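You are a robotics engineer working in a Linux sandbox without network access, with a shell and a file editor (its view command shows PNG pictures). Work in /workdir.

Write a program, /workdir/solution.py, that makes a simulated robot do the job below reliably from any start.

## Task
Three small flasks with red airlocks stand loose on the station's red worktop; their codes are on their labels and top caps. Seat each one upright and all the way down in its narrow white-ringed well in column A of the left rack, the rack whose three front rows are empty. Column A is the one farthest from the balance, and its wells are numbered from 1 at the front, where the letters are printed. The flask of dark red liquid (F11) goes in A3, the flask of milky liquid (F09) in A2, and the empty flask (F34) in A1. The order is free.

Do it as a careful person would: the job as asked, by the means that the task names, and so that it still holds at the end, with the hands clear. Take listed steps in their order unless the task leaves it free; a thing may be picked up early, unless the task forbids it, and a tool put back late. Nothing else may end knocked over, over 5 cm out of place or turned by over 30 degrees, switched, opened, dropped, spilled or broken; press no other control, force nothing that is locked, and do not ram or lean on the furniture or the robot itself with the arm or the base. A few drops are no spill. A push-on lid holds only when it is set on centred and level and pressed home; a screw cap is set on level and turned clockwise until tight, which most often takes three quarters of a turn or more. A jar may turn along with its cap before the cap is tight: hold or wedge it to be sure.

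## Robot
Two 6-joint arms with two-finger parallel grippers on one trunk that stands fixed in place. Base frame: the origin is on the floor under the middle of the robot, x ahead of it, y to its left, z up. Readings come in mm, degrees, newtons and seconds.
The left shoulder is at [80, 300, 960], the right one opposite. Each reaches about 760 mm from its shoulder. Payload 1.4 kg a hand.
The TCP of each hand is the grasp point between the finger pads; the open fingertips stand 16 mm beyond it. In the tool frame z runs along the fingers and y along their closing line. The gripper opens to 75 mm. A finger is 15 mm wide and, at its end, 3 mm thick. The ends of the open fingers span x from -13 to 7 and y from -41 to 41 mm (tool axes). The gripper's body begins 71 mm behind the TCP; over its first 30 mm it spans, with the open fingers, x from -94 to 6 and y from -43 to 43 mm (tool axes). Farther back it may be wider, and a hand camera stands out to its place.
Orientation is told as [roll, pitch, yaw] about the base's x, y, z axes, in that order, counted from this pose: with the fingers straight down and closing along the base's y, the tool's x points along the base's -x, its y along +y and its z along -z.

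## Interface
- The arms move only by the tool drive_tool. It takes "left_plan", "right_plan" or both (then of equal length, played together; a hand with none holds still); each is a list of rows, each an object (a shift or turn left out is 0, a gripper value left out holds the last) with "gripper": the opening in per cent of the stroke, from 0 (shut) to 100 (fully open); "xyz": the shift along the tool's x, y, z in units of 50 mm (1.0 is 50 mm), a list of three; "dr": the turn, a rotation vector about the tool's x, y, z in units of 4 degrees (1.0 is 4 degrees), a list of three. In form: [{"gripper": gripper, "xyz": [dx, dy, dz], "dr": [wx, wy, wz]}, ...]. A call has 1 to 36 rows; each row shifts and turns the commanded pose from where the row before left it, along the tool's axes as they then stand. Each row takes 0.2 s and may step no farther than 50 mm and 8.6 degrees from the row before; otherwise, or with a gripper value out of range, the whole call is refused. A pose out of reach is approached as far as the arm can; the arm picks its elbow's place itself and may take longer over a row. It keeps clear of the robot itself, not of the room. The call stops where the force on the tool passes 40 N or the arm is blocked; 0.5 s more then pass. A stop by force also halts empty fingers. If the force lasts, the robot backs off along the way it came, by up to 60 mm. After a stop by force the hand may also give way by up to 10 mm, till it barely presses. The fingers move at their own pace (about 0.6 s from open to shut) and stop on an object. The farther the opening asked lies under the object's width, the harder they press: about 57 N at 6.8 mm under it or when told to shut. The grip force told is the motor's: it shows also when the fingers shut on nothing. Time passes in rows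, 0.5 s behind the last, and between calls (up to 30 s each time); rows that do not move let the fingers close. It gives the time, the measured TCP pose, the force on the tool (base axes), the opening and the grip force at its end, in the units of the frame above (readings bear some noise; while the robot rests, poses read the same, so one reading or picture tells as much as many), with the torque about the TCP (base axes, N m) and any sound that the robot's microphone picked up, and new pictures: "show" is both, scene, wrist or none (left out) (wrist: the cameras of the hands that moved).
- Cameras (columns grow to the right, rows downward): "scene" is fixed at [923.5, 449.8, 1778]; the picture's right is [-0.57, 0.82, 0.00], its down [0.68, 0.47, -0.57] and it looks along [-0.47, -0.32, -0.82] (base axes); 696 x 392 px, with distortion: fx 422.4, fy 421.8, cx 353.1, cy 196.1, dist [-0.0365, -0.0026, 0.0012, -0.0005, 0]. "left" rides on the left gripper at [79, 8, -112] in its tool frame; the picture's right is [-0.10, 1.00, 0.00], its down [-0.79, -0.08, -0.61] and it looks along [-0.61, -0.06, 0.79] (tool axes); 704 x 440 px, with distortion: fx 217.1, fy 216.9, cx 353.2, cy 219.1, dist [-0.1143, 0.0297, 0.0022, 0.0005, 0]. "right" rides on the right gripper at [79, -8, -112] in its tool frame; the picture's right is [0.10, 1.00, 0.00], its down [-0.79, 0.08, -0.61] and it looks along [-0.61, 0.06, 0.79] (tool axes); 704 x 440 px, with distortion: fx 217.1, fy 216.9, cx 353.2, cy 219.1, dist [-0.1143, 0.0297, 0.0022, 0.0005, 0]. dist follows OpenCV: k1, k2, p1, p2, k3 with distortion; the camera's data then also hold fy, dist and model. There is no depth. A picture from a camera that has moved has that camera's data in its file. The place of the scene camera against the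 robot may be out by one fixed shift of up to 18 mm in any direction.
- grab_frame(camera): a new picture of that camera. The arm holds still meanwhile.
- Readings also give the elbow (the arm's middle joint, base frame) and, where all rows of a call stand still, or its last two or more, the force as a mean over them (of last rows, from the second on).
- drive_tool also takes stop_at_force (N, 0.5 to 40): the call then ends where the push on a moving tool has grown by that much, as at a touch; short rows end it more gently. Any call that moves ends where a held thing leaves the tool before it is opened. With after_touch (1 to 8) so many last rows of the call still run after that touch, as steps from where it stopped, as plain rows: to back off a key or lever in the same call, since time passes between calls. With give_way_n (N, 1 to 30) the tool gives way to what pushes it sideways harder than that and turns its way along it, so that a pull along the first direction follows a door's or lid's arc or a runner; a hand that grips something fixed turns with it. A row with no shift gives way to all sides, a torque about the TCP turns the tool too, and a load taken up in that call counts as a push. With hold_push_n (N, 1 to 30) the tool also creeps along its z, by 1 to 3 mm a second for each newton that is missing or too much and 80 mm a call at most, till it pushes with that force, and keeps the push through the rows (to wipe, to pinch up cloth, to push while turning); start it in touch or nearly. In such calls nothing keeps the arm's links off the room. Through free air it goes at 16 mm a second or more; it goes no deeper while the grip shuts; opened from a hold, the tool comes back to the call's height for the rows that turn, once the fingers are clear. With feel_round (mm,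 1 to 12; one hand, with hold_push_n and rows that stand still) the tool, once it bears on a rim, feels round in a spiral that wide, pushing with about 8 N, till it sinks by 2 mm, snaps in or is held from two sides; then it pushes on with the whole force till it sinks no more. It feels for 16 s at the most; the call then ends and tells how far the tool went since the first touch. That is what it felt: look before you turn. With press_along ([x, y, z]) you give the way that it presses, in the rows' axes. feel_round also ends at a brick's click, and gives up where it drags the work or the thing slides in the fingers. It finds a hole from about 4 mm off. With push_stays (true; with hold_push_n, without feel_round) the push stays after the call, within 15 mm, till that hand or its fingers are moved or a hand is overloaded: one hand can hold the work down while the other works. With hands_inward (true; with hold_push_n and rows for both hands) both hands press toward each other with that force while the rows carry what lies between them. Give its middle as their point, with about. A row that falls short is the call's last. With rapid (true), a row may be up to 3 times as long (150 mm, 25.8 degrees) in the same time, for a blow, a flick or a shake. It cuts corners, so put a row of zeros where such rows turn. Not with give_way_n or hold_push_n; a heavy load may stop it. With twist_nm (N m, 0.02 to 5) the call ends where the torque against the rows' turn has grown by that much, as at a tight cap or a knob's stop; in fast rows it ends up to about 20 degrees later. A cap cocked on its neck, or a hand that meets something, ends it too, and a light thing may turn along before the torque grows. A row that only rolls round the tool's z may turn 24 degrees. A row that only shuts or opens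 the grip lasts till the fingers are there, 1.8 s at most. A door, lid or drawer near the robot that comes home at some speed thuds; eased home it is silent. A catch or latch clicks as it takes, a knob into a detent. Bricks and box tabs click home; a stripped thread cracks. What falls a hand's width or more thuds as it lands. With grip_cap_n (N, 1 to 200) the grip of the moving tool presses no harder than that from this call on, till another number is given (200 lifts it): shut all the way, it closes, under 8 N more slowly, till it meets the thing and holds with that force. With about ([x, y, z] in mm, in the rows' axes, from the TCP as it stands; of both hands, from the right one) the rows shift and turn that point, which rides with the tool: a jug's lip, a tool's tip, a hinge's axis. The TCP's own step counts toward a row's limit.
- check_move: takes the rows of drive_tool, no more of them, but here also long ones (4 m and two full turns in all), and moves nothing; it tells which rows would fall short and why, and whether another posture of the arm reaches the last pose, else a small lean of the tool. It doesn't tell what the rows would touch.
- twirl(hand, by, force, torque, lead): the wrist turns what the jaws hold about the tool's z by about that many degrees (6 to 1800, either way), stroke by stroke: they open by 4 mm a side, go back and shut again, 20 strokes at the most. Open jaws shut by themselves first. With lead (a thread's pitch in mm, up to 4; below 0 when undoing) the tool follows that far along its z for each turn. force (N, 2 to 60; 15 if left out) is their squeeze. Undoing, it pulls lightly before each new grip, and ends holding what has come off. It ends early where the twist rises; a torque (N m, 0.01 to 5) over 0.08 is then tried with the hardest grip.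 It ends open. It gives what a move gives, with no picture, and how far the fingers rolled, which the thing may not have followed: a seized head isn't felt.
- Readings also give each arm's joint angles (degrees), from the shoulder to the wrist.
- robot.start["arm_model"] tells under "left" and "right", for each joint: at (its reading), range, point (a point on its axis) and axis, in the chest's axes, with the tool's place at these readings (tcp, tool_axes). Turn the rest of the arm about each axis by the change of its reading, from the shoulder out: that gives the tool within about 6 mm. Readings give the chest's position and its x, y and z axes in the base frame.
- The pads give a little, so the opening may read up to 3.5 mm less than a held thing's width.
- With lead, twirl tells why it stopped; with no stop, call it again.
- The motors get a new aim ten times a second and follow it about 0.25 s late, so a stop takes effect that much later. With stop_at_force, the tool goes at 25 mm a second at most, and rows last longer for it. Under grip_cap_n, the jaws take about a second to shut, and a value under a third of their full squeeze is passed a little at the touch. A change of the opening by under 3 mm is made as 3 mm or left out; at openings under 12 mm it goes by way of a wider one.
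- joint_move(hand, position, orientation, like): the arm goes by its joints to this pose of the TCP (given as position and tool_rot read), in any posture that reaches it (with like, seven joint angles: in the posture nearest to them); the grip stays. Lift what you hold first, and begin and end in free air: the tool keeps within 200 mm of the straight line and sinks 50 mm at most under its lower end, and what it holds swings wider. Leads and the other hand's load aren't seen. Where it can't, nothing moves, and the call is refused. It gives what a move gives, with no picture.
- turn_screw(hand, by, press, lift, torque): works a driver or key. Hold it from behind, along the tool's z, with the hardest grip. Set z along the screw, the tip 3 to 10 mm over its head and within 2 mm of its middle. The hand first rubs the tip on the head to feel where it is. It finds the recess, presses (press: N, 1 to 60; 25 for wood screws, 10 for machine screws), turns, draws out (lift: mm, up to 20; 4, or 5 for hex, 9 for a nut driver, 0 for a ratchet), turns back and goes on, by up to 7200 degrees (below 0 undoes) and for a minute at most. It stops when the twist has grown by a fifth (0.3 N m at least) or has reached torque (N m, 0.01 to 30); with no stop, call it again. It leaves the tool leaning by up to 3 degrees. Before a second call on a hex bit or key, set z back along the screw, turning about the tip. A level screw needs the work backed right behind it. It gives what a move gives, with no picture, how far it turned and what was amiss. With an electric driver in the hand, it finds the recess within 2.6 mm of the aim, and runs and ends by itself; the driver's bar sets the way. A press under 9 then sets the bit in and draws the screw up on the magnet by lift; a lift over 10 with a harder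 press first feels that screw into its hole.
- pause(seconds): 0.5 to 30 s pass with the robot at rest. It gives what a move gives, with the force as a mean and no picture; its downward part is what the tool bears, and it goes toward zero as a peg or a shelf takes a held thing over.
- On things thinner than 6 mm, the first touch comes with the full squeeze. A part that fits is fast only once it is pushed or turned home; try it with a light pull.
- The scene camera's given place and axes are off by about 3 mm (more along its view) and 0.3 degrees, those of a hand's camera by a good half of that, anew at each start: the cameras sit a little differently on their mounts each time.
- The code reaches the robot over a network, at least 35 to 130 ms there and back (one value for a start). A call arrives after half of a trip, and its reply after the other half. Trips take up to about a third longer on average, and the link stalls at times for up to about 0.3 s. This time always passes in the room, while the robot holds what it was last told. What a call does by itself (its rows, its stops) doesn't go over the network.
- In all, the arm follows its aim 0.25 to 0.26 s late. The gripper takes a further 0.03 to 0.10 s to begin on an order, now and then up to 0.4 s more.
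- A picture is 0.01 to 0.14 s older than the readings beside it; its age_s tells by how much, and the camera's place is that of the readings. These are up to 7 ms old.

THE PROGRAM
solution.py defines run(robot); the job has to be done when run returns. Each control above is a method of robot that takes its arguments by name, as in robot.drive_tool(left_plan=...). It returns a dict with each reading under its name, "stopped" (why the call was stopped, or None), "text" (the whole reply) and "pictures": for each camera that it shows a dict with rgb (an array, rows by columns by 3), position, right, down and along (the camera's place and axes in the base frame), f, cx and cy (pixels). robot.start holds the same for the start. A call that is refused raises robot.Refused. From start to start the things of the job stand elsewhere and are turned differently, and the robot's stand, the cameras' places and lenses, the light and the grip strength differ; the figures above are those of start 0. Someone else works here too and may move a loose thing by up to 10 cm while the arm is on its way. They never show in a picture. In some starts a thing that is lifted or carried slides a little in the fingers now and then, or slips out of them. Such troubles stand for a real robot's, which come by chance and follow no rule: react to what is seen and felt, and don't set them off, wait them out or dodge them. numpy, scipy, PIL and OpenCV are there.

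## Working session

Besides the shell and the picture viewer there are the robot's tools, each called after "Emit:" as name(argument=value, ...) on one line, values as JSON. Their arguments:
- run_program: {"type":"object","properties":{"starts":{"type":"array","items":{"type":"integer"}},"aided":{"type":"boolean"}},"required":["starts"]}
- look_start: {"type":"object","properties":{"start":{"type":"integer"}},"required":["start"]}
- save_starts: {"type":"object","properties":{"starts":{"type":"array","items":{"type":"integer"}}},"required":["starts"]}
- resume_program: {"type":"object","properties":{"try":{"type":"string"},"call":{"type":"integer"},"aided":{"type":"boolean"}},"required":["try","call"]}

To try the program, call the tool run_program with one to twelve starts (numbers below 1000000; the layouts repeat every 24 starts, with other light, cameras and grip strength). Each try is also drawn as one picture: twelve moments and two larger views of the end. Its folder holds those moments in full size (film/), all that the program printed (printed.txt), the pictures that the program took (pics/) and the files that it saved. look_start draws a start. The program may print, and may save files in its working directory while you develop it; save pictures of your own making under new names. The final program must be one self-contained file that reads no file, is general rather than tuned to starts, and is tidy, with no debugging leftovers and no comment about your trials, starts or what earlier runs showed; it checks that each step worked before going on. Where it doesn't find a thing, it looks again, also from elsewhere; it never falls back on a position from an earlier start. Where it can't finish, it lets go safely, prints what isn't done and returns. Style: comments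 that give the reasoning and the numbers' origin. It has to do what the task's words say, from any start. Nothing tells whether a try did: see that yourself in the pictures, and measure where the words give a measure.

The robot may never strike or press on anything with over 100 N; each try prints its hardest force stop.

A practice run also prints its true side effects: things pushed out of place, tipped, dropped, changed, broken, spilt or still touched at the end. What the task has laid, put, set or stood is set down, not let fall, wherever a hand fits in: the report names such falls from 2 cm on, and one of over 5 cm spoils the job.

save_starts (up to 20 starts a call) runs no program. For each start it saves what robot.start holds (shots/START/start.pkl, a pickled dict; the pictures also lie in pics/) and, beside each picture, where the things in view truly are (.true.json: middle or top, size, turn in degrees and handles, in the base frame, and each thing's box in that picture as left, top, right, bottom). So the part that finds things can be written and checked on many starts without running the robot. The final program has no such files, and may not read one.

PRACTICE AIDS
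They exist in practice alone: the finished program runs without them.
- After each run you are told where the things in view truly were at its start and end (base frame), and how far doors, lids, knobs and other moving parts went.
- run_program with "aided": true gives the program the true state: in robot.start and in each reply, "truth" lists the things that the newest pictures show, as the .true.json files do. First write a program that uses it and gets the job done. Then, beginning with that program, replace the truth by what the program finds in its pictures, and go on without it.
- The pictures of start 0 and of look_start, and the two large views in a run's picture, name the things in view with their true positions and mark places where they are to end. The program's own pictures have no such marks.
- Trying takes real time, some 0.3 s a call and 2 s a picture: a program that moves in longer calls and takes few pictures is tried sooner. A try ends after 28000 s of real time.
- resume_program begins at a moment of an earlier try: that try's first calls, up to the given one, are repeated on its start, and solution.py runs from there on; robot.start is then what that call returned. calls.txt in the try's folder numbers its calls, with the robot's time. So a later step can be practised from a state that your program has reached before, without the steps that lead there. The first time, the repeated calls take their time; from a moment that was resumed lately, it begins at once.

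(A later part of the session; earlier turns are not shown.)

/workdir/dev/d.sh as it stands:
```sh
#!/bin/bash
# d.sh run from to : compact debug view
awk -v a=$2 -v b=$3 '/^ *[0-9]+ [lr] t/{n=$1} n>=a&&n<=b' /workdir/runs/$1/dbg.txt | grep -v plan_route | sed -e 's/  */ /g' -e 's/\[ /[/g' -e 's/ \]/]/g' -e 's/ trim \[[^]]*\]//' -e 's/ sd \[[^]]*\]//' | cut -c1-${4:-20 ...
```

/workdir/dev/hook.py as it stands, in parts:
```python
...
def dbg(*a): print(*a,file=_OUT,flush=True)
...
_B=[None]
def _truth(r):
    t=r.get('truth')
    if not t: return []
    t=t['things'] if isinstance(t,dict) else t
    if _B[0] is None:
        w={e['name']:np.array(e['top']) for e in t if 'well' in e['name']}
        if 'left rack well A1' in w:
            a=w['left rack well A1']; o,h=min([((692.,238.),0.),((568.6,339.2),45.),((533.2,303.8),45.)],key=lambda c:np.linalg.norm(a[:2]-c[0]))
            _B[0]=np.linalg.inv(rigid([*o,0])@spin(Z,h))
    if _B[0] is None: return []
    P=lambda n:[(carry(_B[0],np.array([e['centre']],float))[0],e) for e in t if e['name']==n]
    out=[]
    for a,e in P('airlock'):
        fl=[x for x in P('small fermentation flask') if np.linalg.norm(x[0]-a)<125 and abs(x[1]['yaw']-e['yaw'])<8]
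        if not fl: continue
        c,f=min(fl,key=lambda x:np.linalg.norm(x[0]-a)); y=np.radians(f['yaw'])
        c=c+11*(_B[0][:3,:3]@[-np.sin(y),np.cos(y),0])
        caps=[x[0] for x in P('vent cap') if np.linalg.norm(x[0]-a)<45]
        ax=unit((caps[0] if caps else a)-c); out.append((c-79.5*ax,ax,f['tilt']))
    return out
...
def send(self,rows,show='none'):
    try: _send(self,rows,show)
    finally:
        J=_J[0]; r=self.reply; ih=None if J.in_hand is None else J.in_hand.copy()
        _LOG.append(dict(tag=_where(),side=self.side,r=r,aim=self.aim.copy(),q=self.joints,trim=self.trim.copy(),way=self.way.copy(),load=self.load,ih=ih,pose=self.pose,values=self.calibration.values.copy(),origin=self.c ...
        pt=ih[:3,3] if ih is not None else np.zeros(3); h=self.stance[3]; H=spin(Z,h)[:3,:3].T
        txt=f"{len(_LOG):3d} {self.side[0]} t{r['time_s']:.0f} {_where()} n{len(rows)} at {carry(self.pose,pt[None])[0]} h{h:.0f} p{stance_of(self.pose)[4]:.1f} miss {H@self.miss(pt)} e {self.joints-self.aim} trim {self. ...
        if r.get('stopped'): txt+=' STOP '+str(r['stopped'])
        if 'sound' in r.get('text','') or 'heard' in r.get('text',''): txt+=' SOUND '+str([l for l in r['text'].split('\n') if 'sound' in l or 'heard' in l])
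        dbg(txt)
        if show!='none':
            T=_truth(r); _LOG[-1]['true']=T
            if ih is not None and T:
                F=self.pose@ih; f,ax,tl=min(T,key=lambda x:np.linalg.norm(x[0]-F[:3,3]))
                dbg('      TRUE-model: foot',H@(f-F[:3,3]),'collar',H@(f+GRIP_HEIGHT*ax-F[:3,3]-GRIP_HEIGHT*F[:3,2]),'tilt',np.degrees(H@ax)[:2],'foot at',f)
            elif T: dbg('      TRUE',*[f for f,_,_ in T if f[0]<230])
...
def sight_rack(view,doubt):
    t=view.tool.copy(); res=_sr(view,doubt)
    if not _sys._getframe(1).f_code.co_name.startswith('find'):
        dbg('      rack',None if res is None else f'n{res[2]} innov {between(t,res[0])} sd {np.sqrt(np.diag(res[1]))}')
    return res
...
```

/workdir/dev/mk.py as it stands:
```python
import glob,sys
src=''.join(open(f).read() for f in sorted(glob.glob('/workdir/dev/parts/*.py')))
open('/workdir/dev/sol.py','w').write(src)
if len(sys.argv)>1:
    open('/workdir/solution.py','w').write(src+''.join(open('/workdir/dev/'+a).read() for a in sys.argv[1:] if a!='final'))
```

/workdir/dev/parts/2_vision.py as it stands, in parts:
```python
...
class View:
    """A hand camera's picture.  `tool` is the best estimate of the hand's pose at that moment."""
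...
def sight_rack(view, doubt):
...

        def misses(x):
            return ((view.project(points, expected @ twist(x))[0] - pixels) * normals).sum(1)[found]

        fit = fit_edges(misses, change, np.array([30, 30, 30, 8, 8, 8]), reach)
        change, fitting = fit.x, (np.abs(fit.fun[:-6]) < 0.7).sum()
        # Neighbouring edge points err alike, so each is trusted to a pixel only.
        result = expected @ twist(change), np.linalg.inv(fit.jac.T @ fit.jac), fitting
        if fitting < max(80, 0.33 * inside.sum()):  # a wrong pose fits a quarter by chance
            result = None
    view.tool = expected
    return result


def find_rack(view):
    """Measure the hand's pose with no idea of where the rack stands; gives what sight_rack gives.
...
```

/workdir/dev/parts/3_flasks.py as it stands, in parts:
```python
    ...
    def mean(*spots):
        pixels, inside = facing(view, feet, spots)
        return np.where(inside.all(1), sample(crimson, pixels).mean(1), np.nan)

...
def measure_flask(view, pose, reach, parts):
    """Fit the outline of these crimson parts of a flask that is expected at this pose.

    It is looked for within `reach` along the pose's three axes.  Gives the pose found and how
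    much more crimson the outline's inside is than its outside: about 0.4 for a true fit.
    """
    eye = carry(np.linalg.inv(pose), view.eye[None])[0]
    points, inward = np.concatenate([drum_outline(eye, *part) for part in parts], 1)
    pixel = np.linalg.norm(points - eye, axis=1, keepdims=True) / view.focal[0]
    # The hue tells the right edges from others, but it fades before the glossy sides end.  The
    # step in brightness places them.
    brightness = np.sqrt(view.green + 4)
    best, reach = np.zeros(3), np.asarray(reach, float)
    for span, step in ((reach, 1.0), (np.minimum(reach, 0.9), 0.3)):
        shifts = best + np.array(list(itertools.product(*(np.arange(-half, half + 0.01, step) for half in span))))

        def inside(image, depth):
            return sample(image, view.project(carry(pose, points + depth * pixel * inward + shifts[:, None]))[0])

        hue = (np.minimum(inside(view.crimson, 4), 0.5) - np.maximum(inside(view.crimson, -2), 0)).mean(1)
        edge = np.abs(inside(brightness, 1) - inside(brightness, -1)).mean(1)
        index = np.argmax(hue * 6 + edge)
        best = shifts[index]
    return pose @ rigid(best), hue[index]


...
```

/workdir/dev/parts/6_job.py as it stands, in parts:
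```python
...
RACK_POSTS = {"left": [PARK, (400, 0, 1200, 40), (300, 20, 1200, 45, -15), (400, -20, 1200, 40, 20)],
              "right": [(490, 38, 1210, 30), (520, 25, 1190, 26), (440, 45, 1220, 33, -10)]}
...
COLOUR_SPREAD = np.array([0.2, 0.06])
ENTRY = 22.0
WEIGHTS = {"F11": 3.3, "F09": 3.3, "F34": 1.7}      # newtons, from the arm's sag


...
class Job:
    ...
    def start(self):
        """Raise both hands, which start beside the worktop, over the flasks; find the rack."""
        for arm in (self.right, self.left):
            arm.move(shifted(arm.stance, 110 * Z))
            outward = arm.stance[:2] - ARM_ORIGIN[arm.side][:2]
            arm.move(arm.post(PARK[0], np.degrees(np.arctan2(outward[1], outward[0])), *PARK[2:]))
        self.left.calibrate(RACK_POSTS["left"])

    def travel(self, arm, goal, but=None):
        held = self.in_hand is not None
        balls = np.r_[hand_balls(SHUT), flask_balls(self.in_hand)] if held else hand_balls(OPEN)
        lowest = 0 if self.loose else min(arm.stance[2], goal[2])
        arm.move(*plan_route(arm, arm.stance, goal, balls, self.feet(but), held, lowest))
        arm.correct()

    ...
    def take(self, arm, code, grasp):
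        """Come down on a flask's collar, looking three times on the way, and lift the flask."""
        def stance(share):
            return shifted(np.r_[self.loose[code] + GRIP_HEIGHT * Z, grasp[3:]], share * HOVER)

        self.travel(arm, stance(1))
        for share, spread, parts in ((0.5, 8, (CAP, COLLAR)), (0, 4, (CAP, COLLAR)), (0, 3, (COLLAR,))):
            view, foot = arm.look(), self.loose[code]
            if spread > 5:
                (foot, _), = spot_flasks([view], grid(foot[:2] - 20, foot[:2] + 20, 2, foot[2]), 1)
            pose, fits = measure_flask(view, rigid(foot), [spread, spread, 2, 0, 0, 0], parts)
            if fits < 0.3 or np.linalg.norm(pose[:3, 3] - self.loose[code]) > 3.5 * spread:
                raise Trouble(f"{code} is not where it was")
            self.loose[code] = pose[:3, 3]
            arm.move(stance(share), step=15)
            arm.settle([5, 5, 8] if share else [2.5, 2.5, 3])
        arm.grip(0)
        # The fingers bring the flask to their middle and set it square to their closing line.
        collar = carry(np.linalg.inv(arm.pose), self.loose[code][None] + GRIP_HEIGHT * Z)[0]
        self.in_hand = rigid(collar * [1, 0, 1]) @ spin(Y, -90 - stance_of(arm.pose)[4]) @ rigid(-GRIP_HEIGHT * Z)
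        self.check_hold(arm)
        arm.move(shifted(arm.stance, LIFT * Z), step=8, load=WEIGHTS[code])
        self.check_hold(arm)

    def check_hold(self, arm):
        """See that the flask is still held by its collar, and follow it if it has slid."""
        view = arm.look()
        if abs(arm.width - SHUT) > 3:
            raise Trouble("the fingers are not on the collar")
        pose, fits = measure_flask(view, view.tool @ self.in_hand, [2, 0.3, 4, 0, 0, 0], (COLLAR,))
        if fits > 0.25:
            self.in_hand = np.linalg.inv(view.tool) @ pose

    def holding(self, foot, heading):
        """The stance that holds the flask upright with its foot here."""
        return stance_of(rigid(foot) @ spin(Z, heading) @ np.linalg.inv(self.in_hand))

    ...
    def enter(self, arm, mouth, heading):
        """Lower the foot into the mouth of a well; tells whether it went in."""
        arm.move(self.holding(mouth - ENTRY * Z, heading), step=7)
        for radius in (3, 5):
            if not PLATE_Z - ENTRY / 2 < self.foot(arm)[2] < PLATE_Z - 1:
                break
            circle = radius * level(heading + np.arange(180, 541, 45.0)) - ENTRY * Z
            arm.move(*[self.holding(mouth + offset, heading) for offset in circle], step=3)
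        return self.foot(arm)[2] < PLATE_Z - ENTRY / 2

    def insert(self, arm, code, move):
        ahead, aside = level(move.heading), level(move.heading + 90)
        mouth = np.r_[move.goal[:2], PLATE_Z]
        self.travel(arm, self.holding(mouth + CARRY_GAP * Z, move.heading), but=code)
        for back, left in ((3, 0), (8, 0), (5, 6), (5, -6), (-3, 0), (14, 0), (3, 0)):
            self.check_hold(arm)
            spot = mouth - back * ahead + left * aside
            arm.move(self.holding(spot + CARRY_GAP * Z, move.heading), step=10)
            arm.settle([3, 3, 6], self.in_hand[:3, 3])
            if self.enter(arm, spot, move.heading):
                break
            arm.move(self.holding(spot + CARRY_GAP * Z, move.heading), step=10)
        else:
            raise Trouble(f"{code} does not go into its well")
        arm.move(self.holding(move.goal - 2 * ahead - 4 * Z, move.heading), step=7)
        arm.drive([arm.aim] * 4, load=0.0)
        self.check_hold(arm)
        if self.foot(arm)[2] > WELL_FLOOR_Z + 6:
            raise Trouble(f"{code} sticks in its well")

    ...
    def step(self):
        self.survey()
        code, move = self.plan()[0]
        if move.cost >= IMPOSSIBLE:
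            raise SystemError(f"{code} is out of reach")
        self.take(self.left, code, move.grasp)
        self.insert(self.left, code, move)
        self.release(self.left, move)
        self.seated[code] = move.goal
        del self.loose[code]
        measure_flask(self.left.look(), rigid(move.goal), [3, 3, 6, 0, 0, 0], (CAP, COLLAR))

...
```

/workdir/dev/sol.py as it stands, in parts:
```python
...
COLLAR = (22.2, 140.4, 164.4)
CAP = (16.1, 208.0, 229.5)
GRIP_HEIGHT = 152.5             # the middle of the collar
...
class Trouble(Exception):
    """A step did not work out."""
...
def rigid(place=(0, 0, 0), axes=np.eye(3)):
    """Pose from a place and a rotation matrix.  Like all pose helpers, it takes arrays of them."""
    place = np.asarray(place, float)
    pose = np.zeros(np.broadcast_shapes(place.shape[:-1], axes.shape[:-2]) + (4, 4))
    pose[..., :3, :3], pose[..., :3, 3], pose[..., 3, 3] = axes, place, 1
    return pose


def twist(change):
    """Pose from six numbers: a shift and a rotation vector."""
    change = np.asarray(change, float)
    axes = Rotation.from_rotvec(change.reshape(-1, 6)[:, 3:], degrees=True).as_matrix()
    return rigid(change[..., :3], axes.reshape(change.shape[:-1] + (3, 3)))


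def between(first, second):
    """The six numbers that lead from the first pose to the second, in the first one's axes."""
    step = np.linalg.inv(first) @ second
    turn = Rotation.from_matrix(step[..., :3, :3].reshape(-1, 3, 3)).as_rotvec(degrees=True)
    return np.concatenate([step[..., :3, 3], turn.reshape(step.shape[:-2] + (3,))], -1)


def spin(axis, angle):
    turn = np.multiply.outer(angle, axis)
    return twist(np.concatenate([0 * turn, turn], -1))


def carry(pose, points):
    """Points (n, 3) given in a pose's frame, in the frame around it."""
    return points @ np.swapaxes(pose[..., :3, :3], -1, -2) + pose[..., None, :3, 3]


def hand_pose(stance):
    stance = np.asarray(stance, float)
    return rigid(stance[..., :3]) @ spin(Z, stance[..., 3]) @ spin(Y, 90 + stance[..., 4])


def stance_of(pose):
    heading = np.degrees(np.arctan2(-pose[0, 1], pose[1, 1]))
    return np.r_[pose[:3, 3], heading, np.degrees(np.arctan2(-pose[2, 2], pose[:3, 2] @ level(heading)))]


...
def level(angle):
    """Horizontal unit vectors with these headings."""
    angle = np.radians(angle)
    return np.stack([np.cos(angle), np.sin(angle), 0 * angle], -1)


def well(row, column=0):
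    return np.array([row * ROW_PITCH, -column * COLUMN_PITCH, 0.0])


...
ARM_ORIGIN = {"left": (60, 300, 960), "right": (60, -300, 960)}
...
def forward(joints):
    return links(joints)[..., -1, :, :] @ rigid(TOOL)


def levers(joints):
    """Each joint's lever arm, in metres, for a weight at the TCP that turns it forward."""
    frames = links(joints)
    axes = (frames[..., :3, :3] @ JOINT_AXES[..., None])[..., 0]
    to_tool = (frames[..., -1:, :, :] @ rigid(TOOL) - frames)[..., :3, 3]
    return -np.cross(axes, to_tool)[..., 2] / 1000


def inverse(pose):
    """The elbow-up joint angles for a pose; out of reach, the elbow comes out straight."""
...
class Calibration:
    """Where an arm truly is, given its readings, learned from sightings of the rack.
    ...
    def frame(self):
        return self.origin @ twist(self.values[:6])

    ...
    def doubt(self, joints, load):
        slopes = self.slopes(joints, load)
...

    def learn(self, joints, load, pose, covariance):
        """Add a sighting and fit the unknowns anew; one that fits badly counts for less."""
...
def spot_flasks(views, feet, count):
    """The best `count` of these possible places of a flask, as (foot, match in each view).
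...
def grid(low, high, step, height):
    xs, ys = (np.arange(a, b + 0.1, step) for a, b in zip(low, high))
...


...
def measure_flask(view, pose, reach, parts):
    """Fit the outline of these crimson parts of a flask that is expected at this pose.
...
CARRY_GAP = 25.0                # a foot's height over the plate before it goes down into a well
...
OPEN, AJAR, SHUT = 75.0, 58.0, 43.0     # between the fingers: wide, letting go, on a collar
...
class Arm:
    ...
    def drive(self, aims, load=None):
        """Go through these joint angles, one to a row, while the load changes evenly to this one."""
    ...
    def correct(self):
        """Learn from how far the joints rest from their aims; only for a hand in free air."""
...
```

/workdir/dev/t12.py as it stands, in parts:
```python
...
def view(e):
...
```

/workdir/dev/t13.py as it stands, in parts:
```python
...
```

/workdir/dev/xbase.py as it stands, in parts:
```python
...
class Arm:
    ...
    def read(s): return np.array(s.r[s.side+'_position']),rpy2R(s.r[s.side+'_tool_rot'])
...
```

```bash
cd /workdir; dev/d.sh 014_start3 8 46 | grep -v "n2 at"
```

```text
 9 l t15 step/survey n1 at [-157.5 151.8 1200.2] h-44 p47.7 miss [-0.9 -1. 1.5] e [-0.2 -0.2 -0.2 0.1 -0.1 -0.4] w75.0
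 TRUE [-174.6 -13.2 859.5] [-196.8 -155.3 859.5]
 rack n404 innov [1.2 -0.5 1. 0. -0. -0.1]
 10 l t18 step/survey/travel n11 at [-294.8 166.1 1175.8] h-74 p48.4 miss [3.1 0.4 -2.] e [0.1 0.5 0.3 -0.3 -0.1 0.3] w75.0
 12 l t20 step/survey n1 at [-294.8 166.1 1175.8] h-74 p48.4 miss [3.1 0.4 -2.] e [0.1 0.5 0.3 -0.3 0.1 0.4] w75.0
 TRUE [-174.6 -13.2 859.5] [-196.8 -155.3 859.5]
 rack n365 innov [4.7 4.2 -0. -0.3 -0.4 0.4]
 13 l t24 step/survey/travel n15 at [-34.3 -1.8 1194.9] h-93 p29.9 miss [1. -0.8 0.5] e [-0.3 0.4 -1.1 0.6 -0.6 -0.2] w75.0
 15 l t26 step/survey n1 at [-33.7 -1.6 1195.4] h-93 p29.9 miss [0.8 -0.3 0.9] e [-0.3 0.6 -1.6 0.8 -0.6 -0.2] w75.0
 TRUE [-174.6 -13.2 859.5] [-196.8 -155.3 859.5] [-134.2 -268. 859.5]
 rack n245 innov [-1.4 -0.5 2.1 -0.5 -0.9 0.3]
 spot_flasks [([-196.0, -156.0, 860.0], [53.0, 51.0, 58.0]), ([-132.0, -264.0, 860.0], [54.0, 41.0, 54.0]), ([-176.0, -12.0, 860.0], [44.0, 49.0, 0.0])]
 body_colour [0.5199999809265137, 0.7200000286102295]
 body_colour [-0.4099999964237213, 0.4099999964237213]
 body_colour [0.5099999904632568, 0.49000000953674316]
 16 l t31 step/take/travel n12 at [-123.3 -217.1 1117.3] h-100 p20.0 miss [-2.7 0.2 -0.2] e [0.2 -0.5 0.9 -0.2 0.2 -0.2] w75.0
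 18 l t32 step/take n1 at [-123.3 -217.2 1117.1] h-100 p20.0 miss [-2.6 0.2 -0.4] e [0.2 -0.5 0.9 -0.2 0.2 -0.2] w75.0
 TRUE [-134.2 -268. 859.5] [-196.8 -155.3 859.5] [-174.6 -13.2 859.5]
 rack None
 spot_flasks [([-142.0, -282.0, 860.0], [60.0])]
 measure_flask [-141.5 -271.7 860.1] change [0.5 10.3 0.1 -0. -0. 0.] share 0.50
 19 l t34 step/take n6 at [-137.1 -248.6 1065.9] h-100 p19.8 miss [-1. 0.2 0.8] e [0.2 -0.1 0.1 -0. 0.5 0.4] w75.0
 21 l t36 step/take n1 at [-137.2 -248.5 1065.6] h-100 p19.8 miss [-1. 0.1 0.5] e [0.1 -0.2 0.3 -0.2 0.4 0.4] w75.0
 TRUE [-134.2 -268. 859.5] [-196.8 -155.3 859.5] [-174.6 -13.2 859.5]
 rack None
 measure_flask [-143. -271.8 860.4] change [-1.5 -0.1 0.3 0. -0. -0.] share 0.72
 22 l t38 step/take n5 at [-143.8 -270.6 1013.9] h-100 p20.0 miss [-1.1 -1. 1.] e [0. -0.4 0.4 0. 0.1 -0.] w75.0
 24 l t40 step/take n1 at [-143.9 -270.6 1013.9] h-100 p20.0 miss [-1.1 -1.2 1.] e [-0. -0.4 0.4 -0. 0.1 -0.] w75.0
 TRUE [-134.2 -268. 859.5] [-196.8 -155.3 859.5] [-174.6 -13.2 859.5]
 rack None
 measure_flask [-144. -269.8 861.2] change [-1. 2.1 0.8 0. -0. -0.] share 0.45
 28 l t44 step/take/check_hold n1 at [-143.5 -269.9 861.2] h-100 p19.9 miss [1.4 0.5 -1.6] e [-0. 0.3 -0. -0.4 0. -0.1] w42.4
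 TRUE-model: foot [-3.1 10.4 -0.7] collar [-3.3 10.2 -0.7] tilt [-0.1 -0.1] foot at [-132.7 -268.7 860.5]
 rack None
 measure_flask [-144.4 -274.9 863.3] change [5.1 0. 2.1 -0. -0. -0.] share 0.28
 29 l t46 step/take n7 at [-142.6 -273. 905.2] h-100 p20.0 miss [-0.8 1.9 0.3] e [0.1 -0.2 0.3 -0.3 -0.5 -0.2] w42.4
 30 l t47 step/take/check_hold n1 at [-142.8 -273.1 905.3] h-100 p20.0 miss [-0.7 1.7 0.4] e [0.1 -0.2 0.3 -0.2 -0.5 -0.2] w42.4
 TRUE-model: foot [-8.1 8.5 -4.8] collar [-7.7 9.3 -4.8] tilt [0.3 0.3] foot at [-133. -266.6 900.5]
 rack None
 measure_flask [-143. -273.4 905.4] change [0.4 -0.1 0.1 -0. -0. 0.] share 0.35
 31 l t53 step/insert/travel n25 at [177.3 2.5 974.7] h-32 p20.2 miss [-1.9 1.8 0.2] e [0.2 0. -0.4 0.7 0.3 0.2] w42.4
 33 l t55 step/insert/check_hold n1 at [178.6 2.2 975.4] h-32 p20.0 miss [-0.7 2.2 0.9] e [0.2 0.1 -0.6 0.6 -0. 0.] w42.4
 TRUE-model: foot [1.4 8.5 -0.9] collar [-0.2 8. -0.9] tilt [-0.4 -0.2] foot at [184.3 8.7 974.5]
 rack None
 measure_flask [177.9 2.6 974.9] change [-0.9 -0. -0.5 -0. -0. -0.] share 0.42
 36 l t59 step/insert/enter n8 at [185.9 -4.7 949.2] h-32 p16.4 miss [12.2 0.2 21.7] e [-0. -0.9 -0.5 -2. -0.2 0.] w42.4
 37 l t61 step/insert n6 at [176. 1.3 978.1] h-32 p19.2 miss [0.6 0. 3.6] e [-0. -0.6 0.6 -0.7 -0.1 -0.] w42.4
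 38 l t62 step/insert/check_hold n1 at [176. 1.3 978.2] h-32 p19.2 miss [0.6 0. 3.7] e [-0. -0.6 0.6 -0.6 -0.1 -0.] w42.4
 TRUE-model: foot [2.6 7.7 0.3] collar [1. 7.6 0.3] tilt [-1.3 -0.1] foot at [182.3 6.4 978.5]
 rack n95 innov [-1.6 6.5 2.7 0.1 0.6 0.5]
 measure_flask [180. 6.6 978.4] change [-0.2 -0.1 -0.3 -0. -0. -0.] share 0.40
 41 l t66 step/insert/enter n8 at [174.6 1.6 933.3] h-32 p18.8 miss [4.3 -0.4 5.8] e [-0. -0.2 -0.2 -0.7 0. 0.] w42.4
 42 l t68 step/insert n7 at [176.3 -0.2 894.] h-32 p19.5 miss [0.7 -1.1 5.] e [-0.1 -0.4 -0.2 0.1 -0.1 -0.] w42.4
 43 l t70 step/insert n4 at [176.2 -0.7 890.3] h-32 p19.6 miss [0.4 -1.6 2.5] e [-0.2 -0.3 0.1 -0.2 -0.1 -0.1] w42.4
 44 l t71 step/insert/check_hold n1 at [176.2 -0.6 890.4] h-32 p19.6 miss [0.3 -1.4 2.6] e [-0.1 -0.3 0.1 -0.2 -0.1 -0.1] w42.4
 TRUE-model: foot [2.7 2.8 3.1] collar [-1. 2.7 3.1] tilt [-1.7 0.] foot at [179.9 0.4 893.5]
 rack n104 innov [-3.6 1.7 0.4 0.2 -0.2 0.2]
 measure_flask [178.6 -0.5 893.5] change [0. -0. 0. -0. 0. -0.] share 0.00
 46 l t75 step/release n11 at [137.8 25.2 1139.8] h-32 p19.4 miss [1.1 -1.6 -0.6] e [-0.2 0. 0.3 -0.6 -0. -0.1] w58.4
```

```bash
cd /workdir/dev; python - <<'EOF'
p='parts/3_flasks.py'; s=open(p).read()
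s=s.replace('''    # step in brightness places them.
    brightness = np.sqrt(view.green + 4)
''','''    # step in colour places them; it lies a little inside, as the bright side bleeds over it.
''').replace('''        edge = np.abs(inside(brightness, 1) - inside(brightness, -1)).mean(1)
        index = np.argmax(hue * 6 + edge)
''','''        edge = np.sqrt(np.linalg.norm(inside(view.rgb, 1.1) - inside(view.rgb, -0.5), axis=2)).mean(1)
        index = np.argmax(edge + (8 if step == 1 else 2) * hue - 0.3 * ((shifts / (reach + 0.1)) ** 2).sum(1))
''')
open(p,'w').write(s)
EOF
python mk.py; time python t13.py '../runs/014_start[013]'
```

```text
../runs/014_start0/log.pkl
19 take d194 [-0.3 -0.3  1.4] 0.32 [-0.3 -0.3  1.3] 0.33
22 take d155 [ 3.9  1.4 -1.2] 0.39 [ 4.3  1.3 -1.3] 0.40
25 take d133 [ 0.4  1.  -1.2] 0.39 [ 1.   0.7 -1. ] 0.39
29 take/check_hold d135 [-1.4 -1.9 -1.9] 0.24 [-1.6 -1.7 -2. ] 0.25
31 take/check_hold d134 [-1.6 -0.6  0.8] 0.27 [-1.  -0.7  1. ] 0.27
34 insert/check_hold d138 [-5.   0.1 -0.9] 0.30 [-4.9  0.  -1. ] 0.30
41 insert/check_hold d136 [-5.6  0.4 -3.2] 0.27 [-3.7 -1.6 -3.3] 0.26
58 take d215 [-0.4 -0.6  2.1] 0.18 [ 1.6 -0.7  0.4] 0.18
61 take d170 [1.4 0.7 0.4] 0.30 [0.6 0.7 0.7] 0.30
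64 take d141 [0.4 0.7 0.4] 0.40 [-0.1  0.7  0.4] 0.41
70 take/check_hold d135 [-0.6 -0.  -0.2] 0.32 [-0.4 -0.  -0.3] 0.32
72 take/check_hold d139 [-2.   0.7  0.4] 0.34 [-2.   0.7  0.3] 0.34
75 insert/check_hold d140 [-3.6  0.4 -0.6] 0.34 [-2.6  0.3 -0.6] 0.34
83 insert/check_hold d137 [-2.4 -0.9 -0.9] 0.33 [-1.9 -0.7 -0.7] 0.34
100 take d219 [ 1.6 -1.3  0.1] 0.21 [ 0.6 -1.3  0.7] 0.21
103 take d167 [0.4 0.7 0.4] 0.21 [-0.1  0.7  0.7] 0.21
106 take d134 [-1.4  0.4  1.1] 0.40 [-1.1  0.4  1. ] 0.40
110 take/check_hold d139 [-3.8  0.1  0.8] 0.30 [-1.6  0.   0.3] 0.31
112 take/check_hold d136 [-0.8 -0.2 -0.2] 0.34 [-1.  0. -0.] 0.34
115 insert/check_hold d140 [-3.   1.1  0.4] 0.37 [-2.3  1.   0.3] 0.37
121 insert/check_hold d141 [-2.7  0.7  0.1] 0.35 [-1.7  0.3  0. ] 0.36
../runs/014_start1/log.pkl
20 take d197 [1.  0.7 1.1] 0.36 [1.  0.7 1. ] 0.36
23 take d154 [-0.   0.1 -0.6] 0.41 [ 0.4  0.3 -0.7] 0.41
26 take d136 [-0.3  0.4 -2.2] 0.43 [-0.3  0.3 -2.3] 0.43
34 take/check_hold d138 [-0.4 -0.9 -2.6] 0.28 [ 0.4 -0.7 -2.3] 0.29
36 take/check_hold d137 [-0.6  0.7 -0.2] 0.31 [-0.3  0.6  0. ] 0.31
39 insert/check_hold d141 [-3.7 -0.9 -2.6] 0.31 [-3.4 -1.  -2.4] 0.31
45 insert/check_hold d142 [-1.8 -0.2 -2.3] 0.26 [-2.1 -0.3 -2.4] 0.27
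61 take d220 [ 2.4 -1.3 -0.3] 0.24 [ 1.7 -1.3  0.3] 0.24
64 take d166 [ 0.4 -0.6  0.7] 0.25 [ 1.1 -0.7  0.3] 0.26
67 take d133 [-4.6 -0.9  0.4] 0.34 [ 0.6  0.  -0.3] 0.36
71 take/check_hold d138 [-2.1 -0.2  0.1] 0.29 [-1.7 -0.3  0. ] 0.28
73 take/check_hold d137 [-2.7 -0.6  1.1] 0.28 [-2.  -0.6  1. ] 0.27
76 insert/check_hold d139 [-4.6 -2.3  0.1] 0.33 [-3.7 -2.3  0. ] 0.33
82 insert/check_hold d143 [-3.4 -0.9  0.1] 0.38 [-2.7 -1.   0. ] 0.37
98 take d195 [ 0.9 -0.3  0.5] 0.20 [ 3.4 -0.3 -1.4] 0.20
101 take d159 [0.4 1.  0.4] 0.27 [-0.4  1.   0.7] 0.27
108 take d137 [-0.6 -0.3 -0.2] 0.35 [-0.1 -0.3 -0. ] 0.35
112 take/check_hold d138 [-1.7 -0.6 -0.9] 0.29 [-0.9 -0.7 -1. ] 0.30
114 take/check_hold d140 [-1.4 -0.6 -0.2] 0.27 [-0.9 -0.7  0. ] 0.28
117 insert/check_hold d137 [-1.4 -2.9  0.1] 0.32 [-1.3 -2.7  0.3] 0.33
125 insert/check_hold d139 [-0.4 -1.9 -0.9] 0.34 [ 0.3 -2.  -0.7] 0.35
../runs/014_start3/log.pkl
18 take d198 [ 3.7 -7.6  2.7] 0.35 [ 4.1 -7.7  2.9] 0.35
21 take d153 [ 2.2 -8.5  2.4] 0.39 [ 3.7 -9.   2. ] 0.40
24 take d133 [-5.8 -8.2 -1.6] 0.26 [  3.6 -10.6   1.3] 0.42
28 take/check_hold d134 [-2.6 -8.5 -2.2] 0.26 [  1.  -10.   -0.7] 0.30
30 take/check_hold d133 [-1.8 -8.5  0.4] 0.31 [ 0.3 -9.3  1.3] 0.33
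33 insert/check_hold d143 [-7.3 -7.3 -2.9] 0.30 [-4.9 -7.3 -2. ] 0.32
38 insert/check_hold d144 [-5.6 -1.6 -3.2] 0.30 [-2.9 -1.6 -2. ] 0.31
44 insert/check_hold d143 [-2.6 -1.3 -2.2] 0.29 [-0.6 -1.  -1.3] 0.30
61 take d207 [ 1.3 -0.3  1.1] 0.23 [ 2.1 -0.3  0.6] 0.23
75 take d206 [ 2.4 -0.6 -0.3] 0.23 [ 2.3 -0.6 -0.3] 0.23
78 take d164 [ 1.9  1.4 -0.2] 0.27 [ 2.   1.3 -0.3] 0.27
81 take d135 [ 1.2  1.1 -0.2] 0.30 [ 1.7  1.  -0.3] 0.30
85 take/check_hold d135 [-0.6  0.4 -0.6] 0.24 [ 0.1  0.3 -0.7] 0.24
87 take/check_hold d136 [-0.6  0.7  0.1] 0.29 [ 0.   0.7 -0. ] 0.30
90 insert/check_hold d138 [-2.1  1.1 -1.2] 0.32 [-1.4  1.  -1.3] 0.33
97 insert/check_hold d143 [-0.7  0.7 -1.2] 0.32 [-1.3  0.7 -1. ] 0.32
real	0m11.025s
user	0m10.059s
sys	0m1.425s
```

```bash
cd /workdir/dev; cat > parts/5_arm.py <<'EOF'

# -------------------------------------------------------------------------------------- driving

STILL = {"xyz": [0, 0, 0]}


class Arm:
    """Drives one arm to true poses.

    Each joint acts like a spring with friction: it gives way under a load and comes to rest short
    of its command.  Both are allowed for in the command, and a running trim takes up the rest.
    A joint at rest sticks and then jumps, so tiny corrections only add noise: the arm is placed
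    by moves of some centimetres, which end within about 2 mm.
    """
    COMPLIANCE = np.array([0.65, 0.65, 1.0, 6.0, 6.0, 6.0])     # degrees per N m, from the sag
    SLACK = np.array([0.15, 0.55, 0.5, 0.5, 0.27, 0.25])        # the lag of a sliding joint
    JUMP = np.array([0.15, 0.3, 0.35, 0.35, 0.25, 0.25])        # half of a stuck joint's least step

    def __init__(self, robot, side):
        self.robot, self.side, self.reply = robot, side, robot.start
        self.calibration = Calibration(rigid(ARM_ORIGIN[side]))
        self.aim = self.joints
        self.command = forward(self.aim)
        self.trim = np.zeros(6)
        self.load = 0.0         # the weight that the hand bears, in newtons

    @property
    def read_pose(self):
        turn = Rotation.from_euler("xyz", self.reply[self.side + "_tool_rot"], degrees=True)
        return rigid(self.reply[self.side + "_position"], turn.as_matrix()) @ spin(Y, 180.0)

    @property
    def joints(self):
        """Worked out from the pose, which places the tool more finely than the joints' readings."""
        return inverse(np.linalg.inv(rigid(ARM_ORIGIN[self.side])) @ self.read_pose)

    @property
    def pose(self):
        return self.calibration.pose(self.joints, self.load)

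    @property
    def stance(self):
        """Where the hand is meant to be."""
        return stance_of(self.calibration.pose(self.aim, self.load))

    @property
    def width(self):
        return self.reply[self.side + "_width"]

    def post(self, reach, swing, height, pitch, turn=0):
        """A stance given from the arm's first axis, with the hand turned from straight out."""
        place = reach * level(swing) + (height - ARM_ORIGIN[self.side][2]) * Z
        return stance_of(self.calibration.frame @ hand_pose([*place, swing + turn, pitch]))

    def needed(self, slack=0.0):
        """The command that brings the joints to their aims."""
        return forward(self.aim + self.trim + slack - self.load * self.COMPLIANCE * levers(self.aim))

    def rows_to(self, command):
        step, rows = between(self.command, command), []
        pieces = int(max(np.linalg.norm(step[:3]) / 48, np.linalg.norm(step[3:]) / 8)) + 1
        for piece in range(pieces):     # a row may go 50 mm and turn 8.6 degrees
            row = between(self.command, command) / (pieces - piece)
            rows.append({"xyz": (row[:3] / 50).tolist(), "dr": (row[3:] / 4).tolist()})
            self.command = self.command @ twist(row)
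        return rows

    def send(self, rows, show="none"):
        for first in range(0, len(rows), 36):
            self.reply = self.robot.drive_tool(**{self.side + "_plan": rows[first:first + 36]}, show=show)
            if reason := self.reply["stopped"]:
                self.anchor()
                raise Trouble(f"the {self.side} arm {reason}")

    def anchor(self):
        """After a stop the command is unknown; a move by the joints to where the hand is sets it."""
        self.aim = self.joints
        self.command = self.needed()
        pose = rigid(ARM_ORIGIN[self.side]) @ self.command @ spin(Y, 180.0)
        turn = Rotation.from_matrix(pose[:3, :3]).as_euler("xyz", degrees=True)
        self.reply = self.robot.joint_move(hand=self.side, position=pose[:3, 3].tolist(), orientation=turn.tolist(),
                                           like=list(self.reply[self.side + "_joint angles"]))

    def move(self, *stances, step=28.0, load=None):
        """Go through these stances in straight lines, about `step` mm a row, easing in and out.

        A new load is taken up over the first four rows.
        """
        corners = np.array([self.stance, *stances])
        lengths = np.linalg.norm(np.diff(corners, axis=0) * [1, 1, 1, 5, 5], axis=1) + 1e-6
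        marks = np.r_[0, np.cumsum(lengths)] / lengths.sum()
        times = np.linspace(0, 1, max(int(lengths.sum() / step) + 3, 5))[1:]
        times -= 0.6 * np.sin(2 * np.pi * times) / (2 * np.pi)
        path = np.stack([np.interp(times, marks, column) for column in corners.T], 1)
        loads = np.interp(np.arange(len(path)), [-1, 3], [self.load, self.load if load is None else load])
        rows, way, last = [], np.zeros(6), self.joints
        for self.aim, self.load in zip(self.calibration.joints(hand_pose(path), loads[:, None]), loads):
            sliding = np.abs(self.aim - last) > self.JUMP
            way, last = np.where(sliding, np.sign(self.aim - last), way), np.where(sliding, self.aim, last)
            rows += self.rows_to(self.needed(way * self.SLACK))
        self.send(rows)

    def rest(self):
        """Come to rest in free air, and learn from how far the joints then are from their aims.

        The slack is taken off the command: the robot takes a loaded hand that rests 60 mm under
        its command for blocked.
        """
        for _ in range(8):              # near full stretch the elbow creeps on for seconds
            before = self.joints
            self.send(self.rows_to(self.needed()))
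            if np.abs(self.joints - before).max() < 0.3:
                break
        self.trim = np.clip(self.trim + 0.4 * (self.aim - self.joints), -2, 2)

    def grip(self, opening):
        self.send([{"gripper": 100 * opening / OPEN}, STILL])

    def picture(self):
        self.send([STILL], show="wrist")
        return View(self.reply["pictures"][self.side], self.read_pose)

    def look(self):
        """A picture with its true pose; where it shows the rack, it adds to the calibration."""
        view = self.picture()
        view.tool = self.pose
        sighting = sight_rack(view, self.calibration.doubt(self.joints, self.load))
        if sighting:
            self.calibration.learn(self.joints, self.load, *sighting[:2])
        view.tool = self.pose
        return view

    def calibrate(self, posts):
        """Find the rack from one of these posts and take up its frame."""
        for post in posts:
            self.move(self.post(*post))
            self.rest()
            sighting = find_rack(self.picture())
            if sighting:
                true, read = sighting[0], self.read_pose
                turn = spin(Z, stance_of(true)[3] - stance_of(read)[3])
                shift = rigid((true - turn @ read)[:3, 3] * [1, 1, 0])
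                self.calibration = Calibration(shift @ turn @ rigid(ARM_ORIGIN[self.side]))
                self.calibration.learn(self.joints, 0.0, *sighting[:2])
                return
        raise Trouble(f"the {self.side} hand does not find the rack")
EOF
python - <<'EOF'
p='parts/6_job.py'; s=open(p).read()
s=s.replace("arm.correct()","arm.rest()")
s=s.replace('''        self.left.calibrate(RACK_POSTS["left"])
''','''        self.left.calibrate(RACK_POSTS["left"])
        # The calibration has to be best where the arm reaches out over column A.
        toward = carry(np.linalg.inv(self.left.calibration.frame), well(2)[None])[0]
        for reach, height, pitch in ((430, 1170, 40), (530, 1145, 30)):
            self.travel(self.left, self.left.post(reach, np.degrees(np.arctan2(toward[1], toward[0])), height, pitch))
            self.left.look()
''')
i=s.index('        self.travel(arm, stance(1))'); j=s.index('        arm.grip(0)')
s=s[:i]+'''        def measure(reach, parts):
            pose, hue = measure_flask(arm.look(), rigid(self.loose[code]) @ spin(Z, grasp[3]), reach, parts)
            if hue < 0.15:
                raise Trouble(f"{code} is not where it was")
            self.loose[code] = pose[:3, 3]

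        self.travel(arm, stance(1))
        view, foot = arm.look(), self.loose[code]
        (foot, match), = spot_flasks([view], grid(foot[:2] - 24, foot[:2] + 24, 2, foot[2]), 1)
        pose, hue = measure_flask(view, rigid(foot) @ spin(Z, grasp[3]), (16, 4, 2), (CAPS[code], COLLAR))
        if match[0] < 0.25 or hue < 0.15:
            raise Trouble(f"{code} is not where it was")
        self.loose[code] = pose[:3, 3]
        arm.move(stance(0.5), step=15)
        arm.rest()
        measure((8, 6, 3), (CAPS[code], COLLAR))
        for _ in range(4):
            arm.move(stance(0), step=12)
            arm.rest()
            measure((5, 6, 4), (COLLAR,))
            miss = (arm.pose[:3, 3] - stance(0)[:3]) @ spin(Z, grasp[3])[:3, :3]
            if np.all(np.abs(miss) < (3.5, 4, 3.5)):
                break
            arm.move(stance(0.3), step=12)
'''+s[j:]
s=s.replace('''        pose, fits = measure_flask(view, view.tool @ self.in_hand, [2, 0.3, 4, 0, 0, 0], (COLLAR,))
        if fits > 0.25:
''','''        pose, hue = measure_flask(view, view.tool @ self.in_hand, (0, 2, 12), (COLLAR,))
        if hue > 0.15:
''')
i=s.index("            arm.move(self.holding(spot + CARRY_GAP * Z, move.heading), step=10)\n            arm.settle"); j=s.index("            if self.enter(")
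s=s[:i]+s[j:]
s=s.replace('''        arm.move(self.holding(mouth - ENTRY * Z, heading), step=7)
''','''        arm.move(self.holding(mouth + 8 * Z, heading), self.holding(mouth - ENTRY * Z, heading), step=7)
''').replace('''self.holding(mouth + CARRY_GAP * Z, move.heading), but''','''self.holding(mouth - 3 * ahead + CARRY_GAP * Z, move.heading), but''')
s=s.replace('''            arm.move(self.holding(spot + CARRY_GAP * Z, move.heading), step=10)
        else''','''            arm.move(self.holding(spot + CARRY_GAP * Z, move.heading), step=10)
            arm.rest()
        else''')
s=s.replace("        arm.drive([arm.aim] * 4, load=0.0)\n","        arm.move(arm.stance, load=0.0)\n")
s=s.replace("measure_flask(self.left.look(), rigid(move.goal), [3, 3, 6, 0, 0, 0], (CAP, COLLAR))","self.left.rest()\n        measure_flask(self.left.look(), rigid(move.goal) @ spin(Z, move.heading), (4, 6, 12), (CAPS[code], COLLAR))")
s=s.replace("ENTRY = 22.0\n",'ENTRY = 22.0\nCAPS = {"F11": (16.1, 206.5, 228.0), "F09": (16.1, 211.5, 233.0), "F34": (16.1, 205.5, 227.0)}\n')
open(p,'w').write(s)
p='parts/2_vision.py'; s=open(p).read()
s=s.replace("fitting < max(80, 0.33 * inside.sum())","fitting < max(70, 0.3 * inside.sum())")
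open(p,'w').write(s)
p='hook.py'; s=open(p).read()
i=s.index("    if _B[0] is None:\n        w="); j=s.index("    if _B[0] is None: return []")
s=s[:i]+'''    if _B[0] is None and _J[0].left.calibration.sightings:
        a=(rigid(ARM_ORIGIN['left'])@np.linalg.inv(_J[0].left.calibration.origin))[:3,3]
        o,h=min([((692.,238.),0.),((568.6,339.2),45.),((533.2,303.8),45.)],key=lambda c:np.linalg.norm(a[:2]-c[0]))
        if 'truth' in _J[0].left.robot.start:
            w=[np.array(e['top']) for e in _J[0].left.robot.start['truth'] if e['name']=='left rack well A1']
            if w: o,h=min([((692.,238.),0.),((568.6,339.2),45.),((533.2,303.8),45.)],key=lambda c:np.linalg.norm(w[0][:2]-c[0]))
        _B[0]=np.linalg.inv(rigid([*o,0])@spin(Z,h))
'''+s[j:]
s=s.replace(",way=self.way.copy()",",cmd=self.command.copy()").replace("{H@self.miss(pt)}","{H@((self.pose-self.calibration.pose(self.aim,self.load))[:3]@np.r_[pt,1])} lag {np.linalg.norm((self.command-forward(self.joints))[:3,3]):.0f}")
s=s.replace("""dbg('      TRUE-model: foot',""","""dbg('      TRUE-model: foot',""").replace("'foot at',f)","'foot at',f,'IH',carry(np.linalg.inv(self.pose),(f+GRIP_HEIGHT*ax)[None])[0])")
open(p,'w').write(s)
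EOF
python mk.py hook.py
```

```text
(no output)
```

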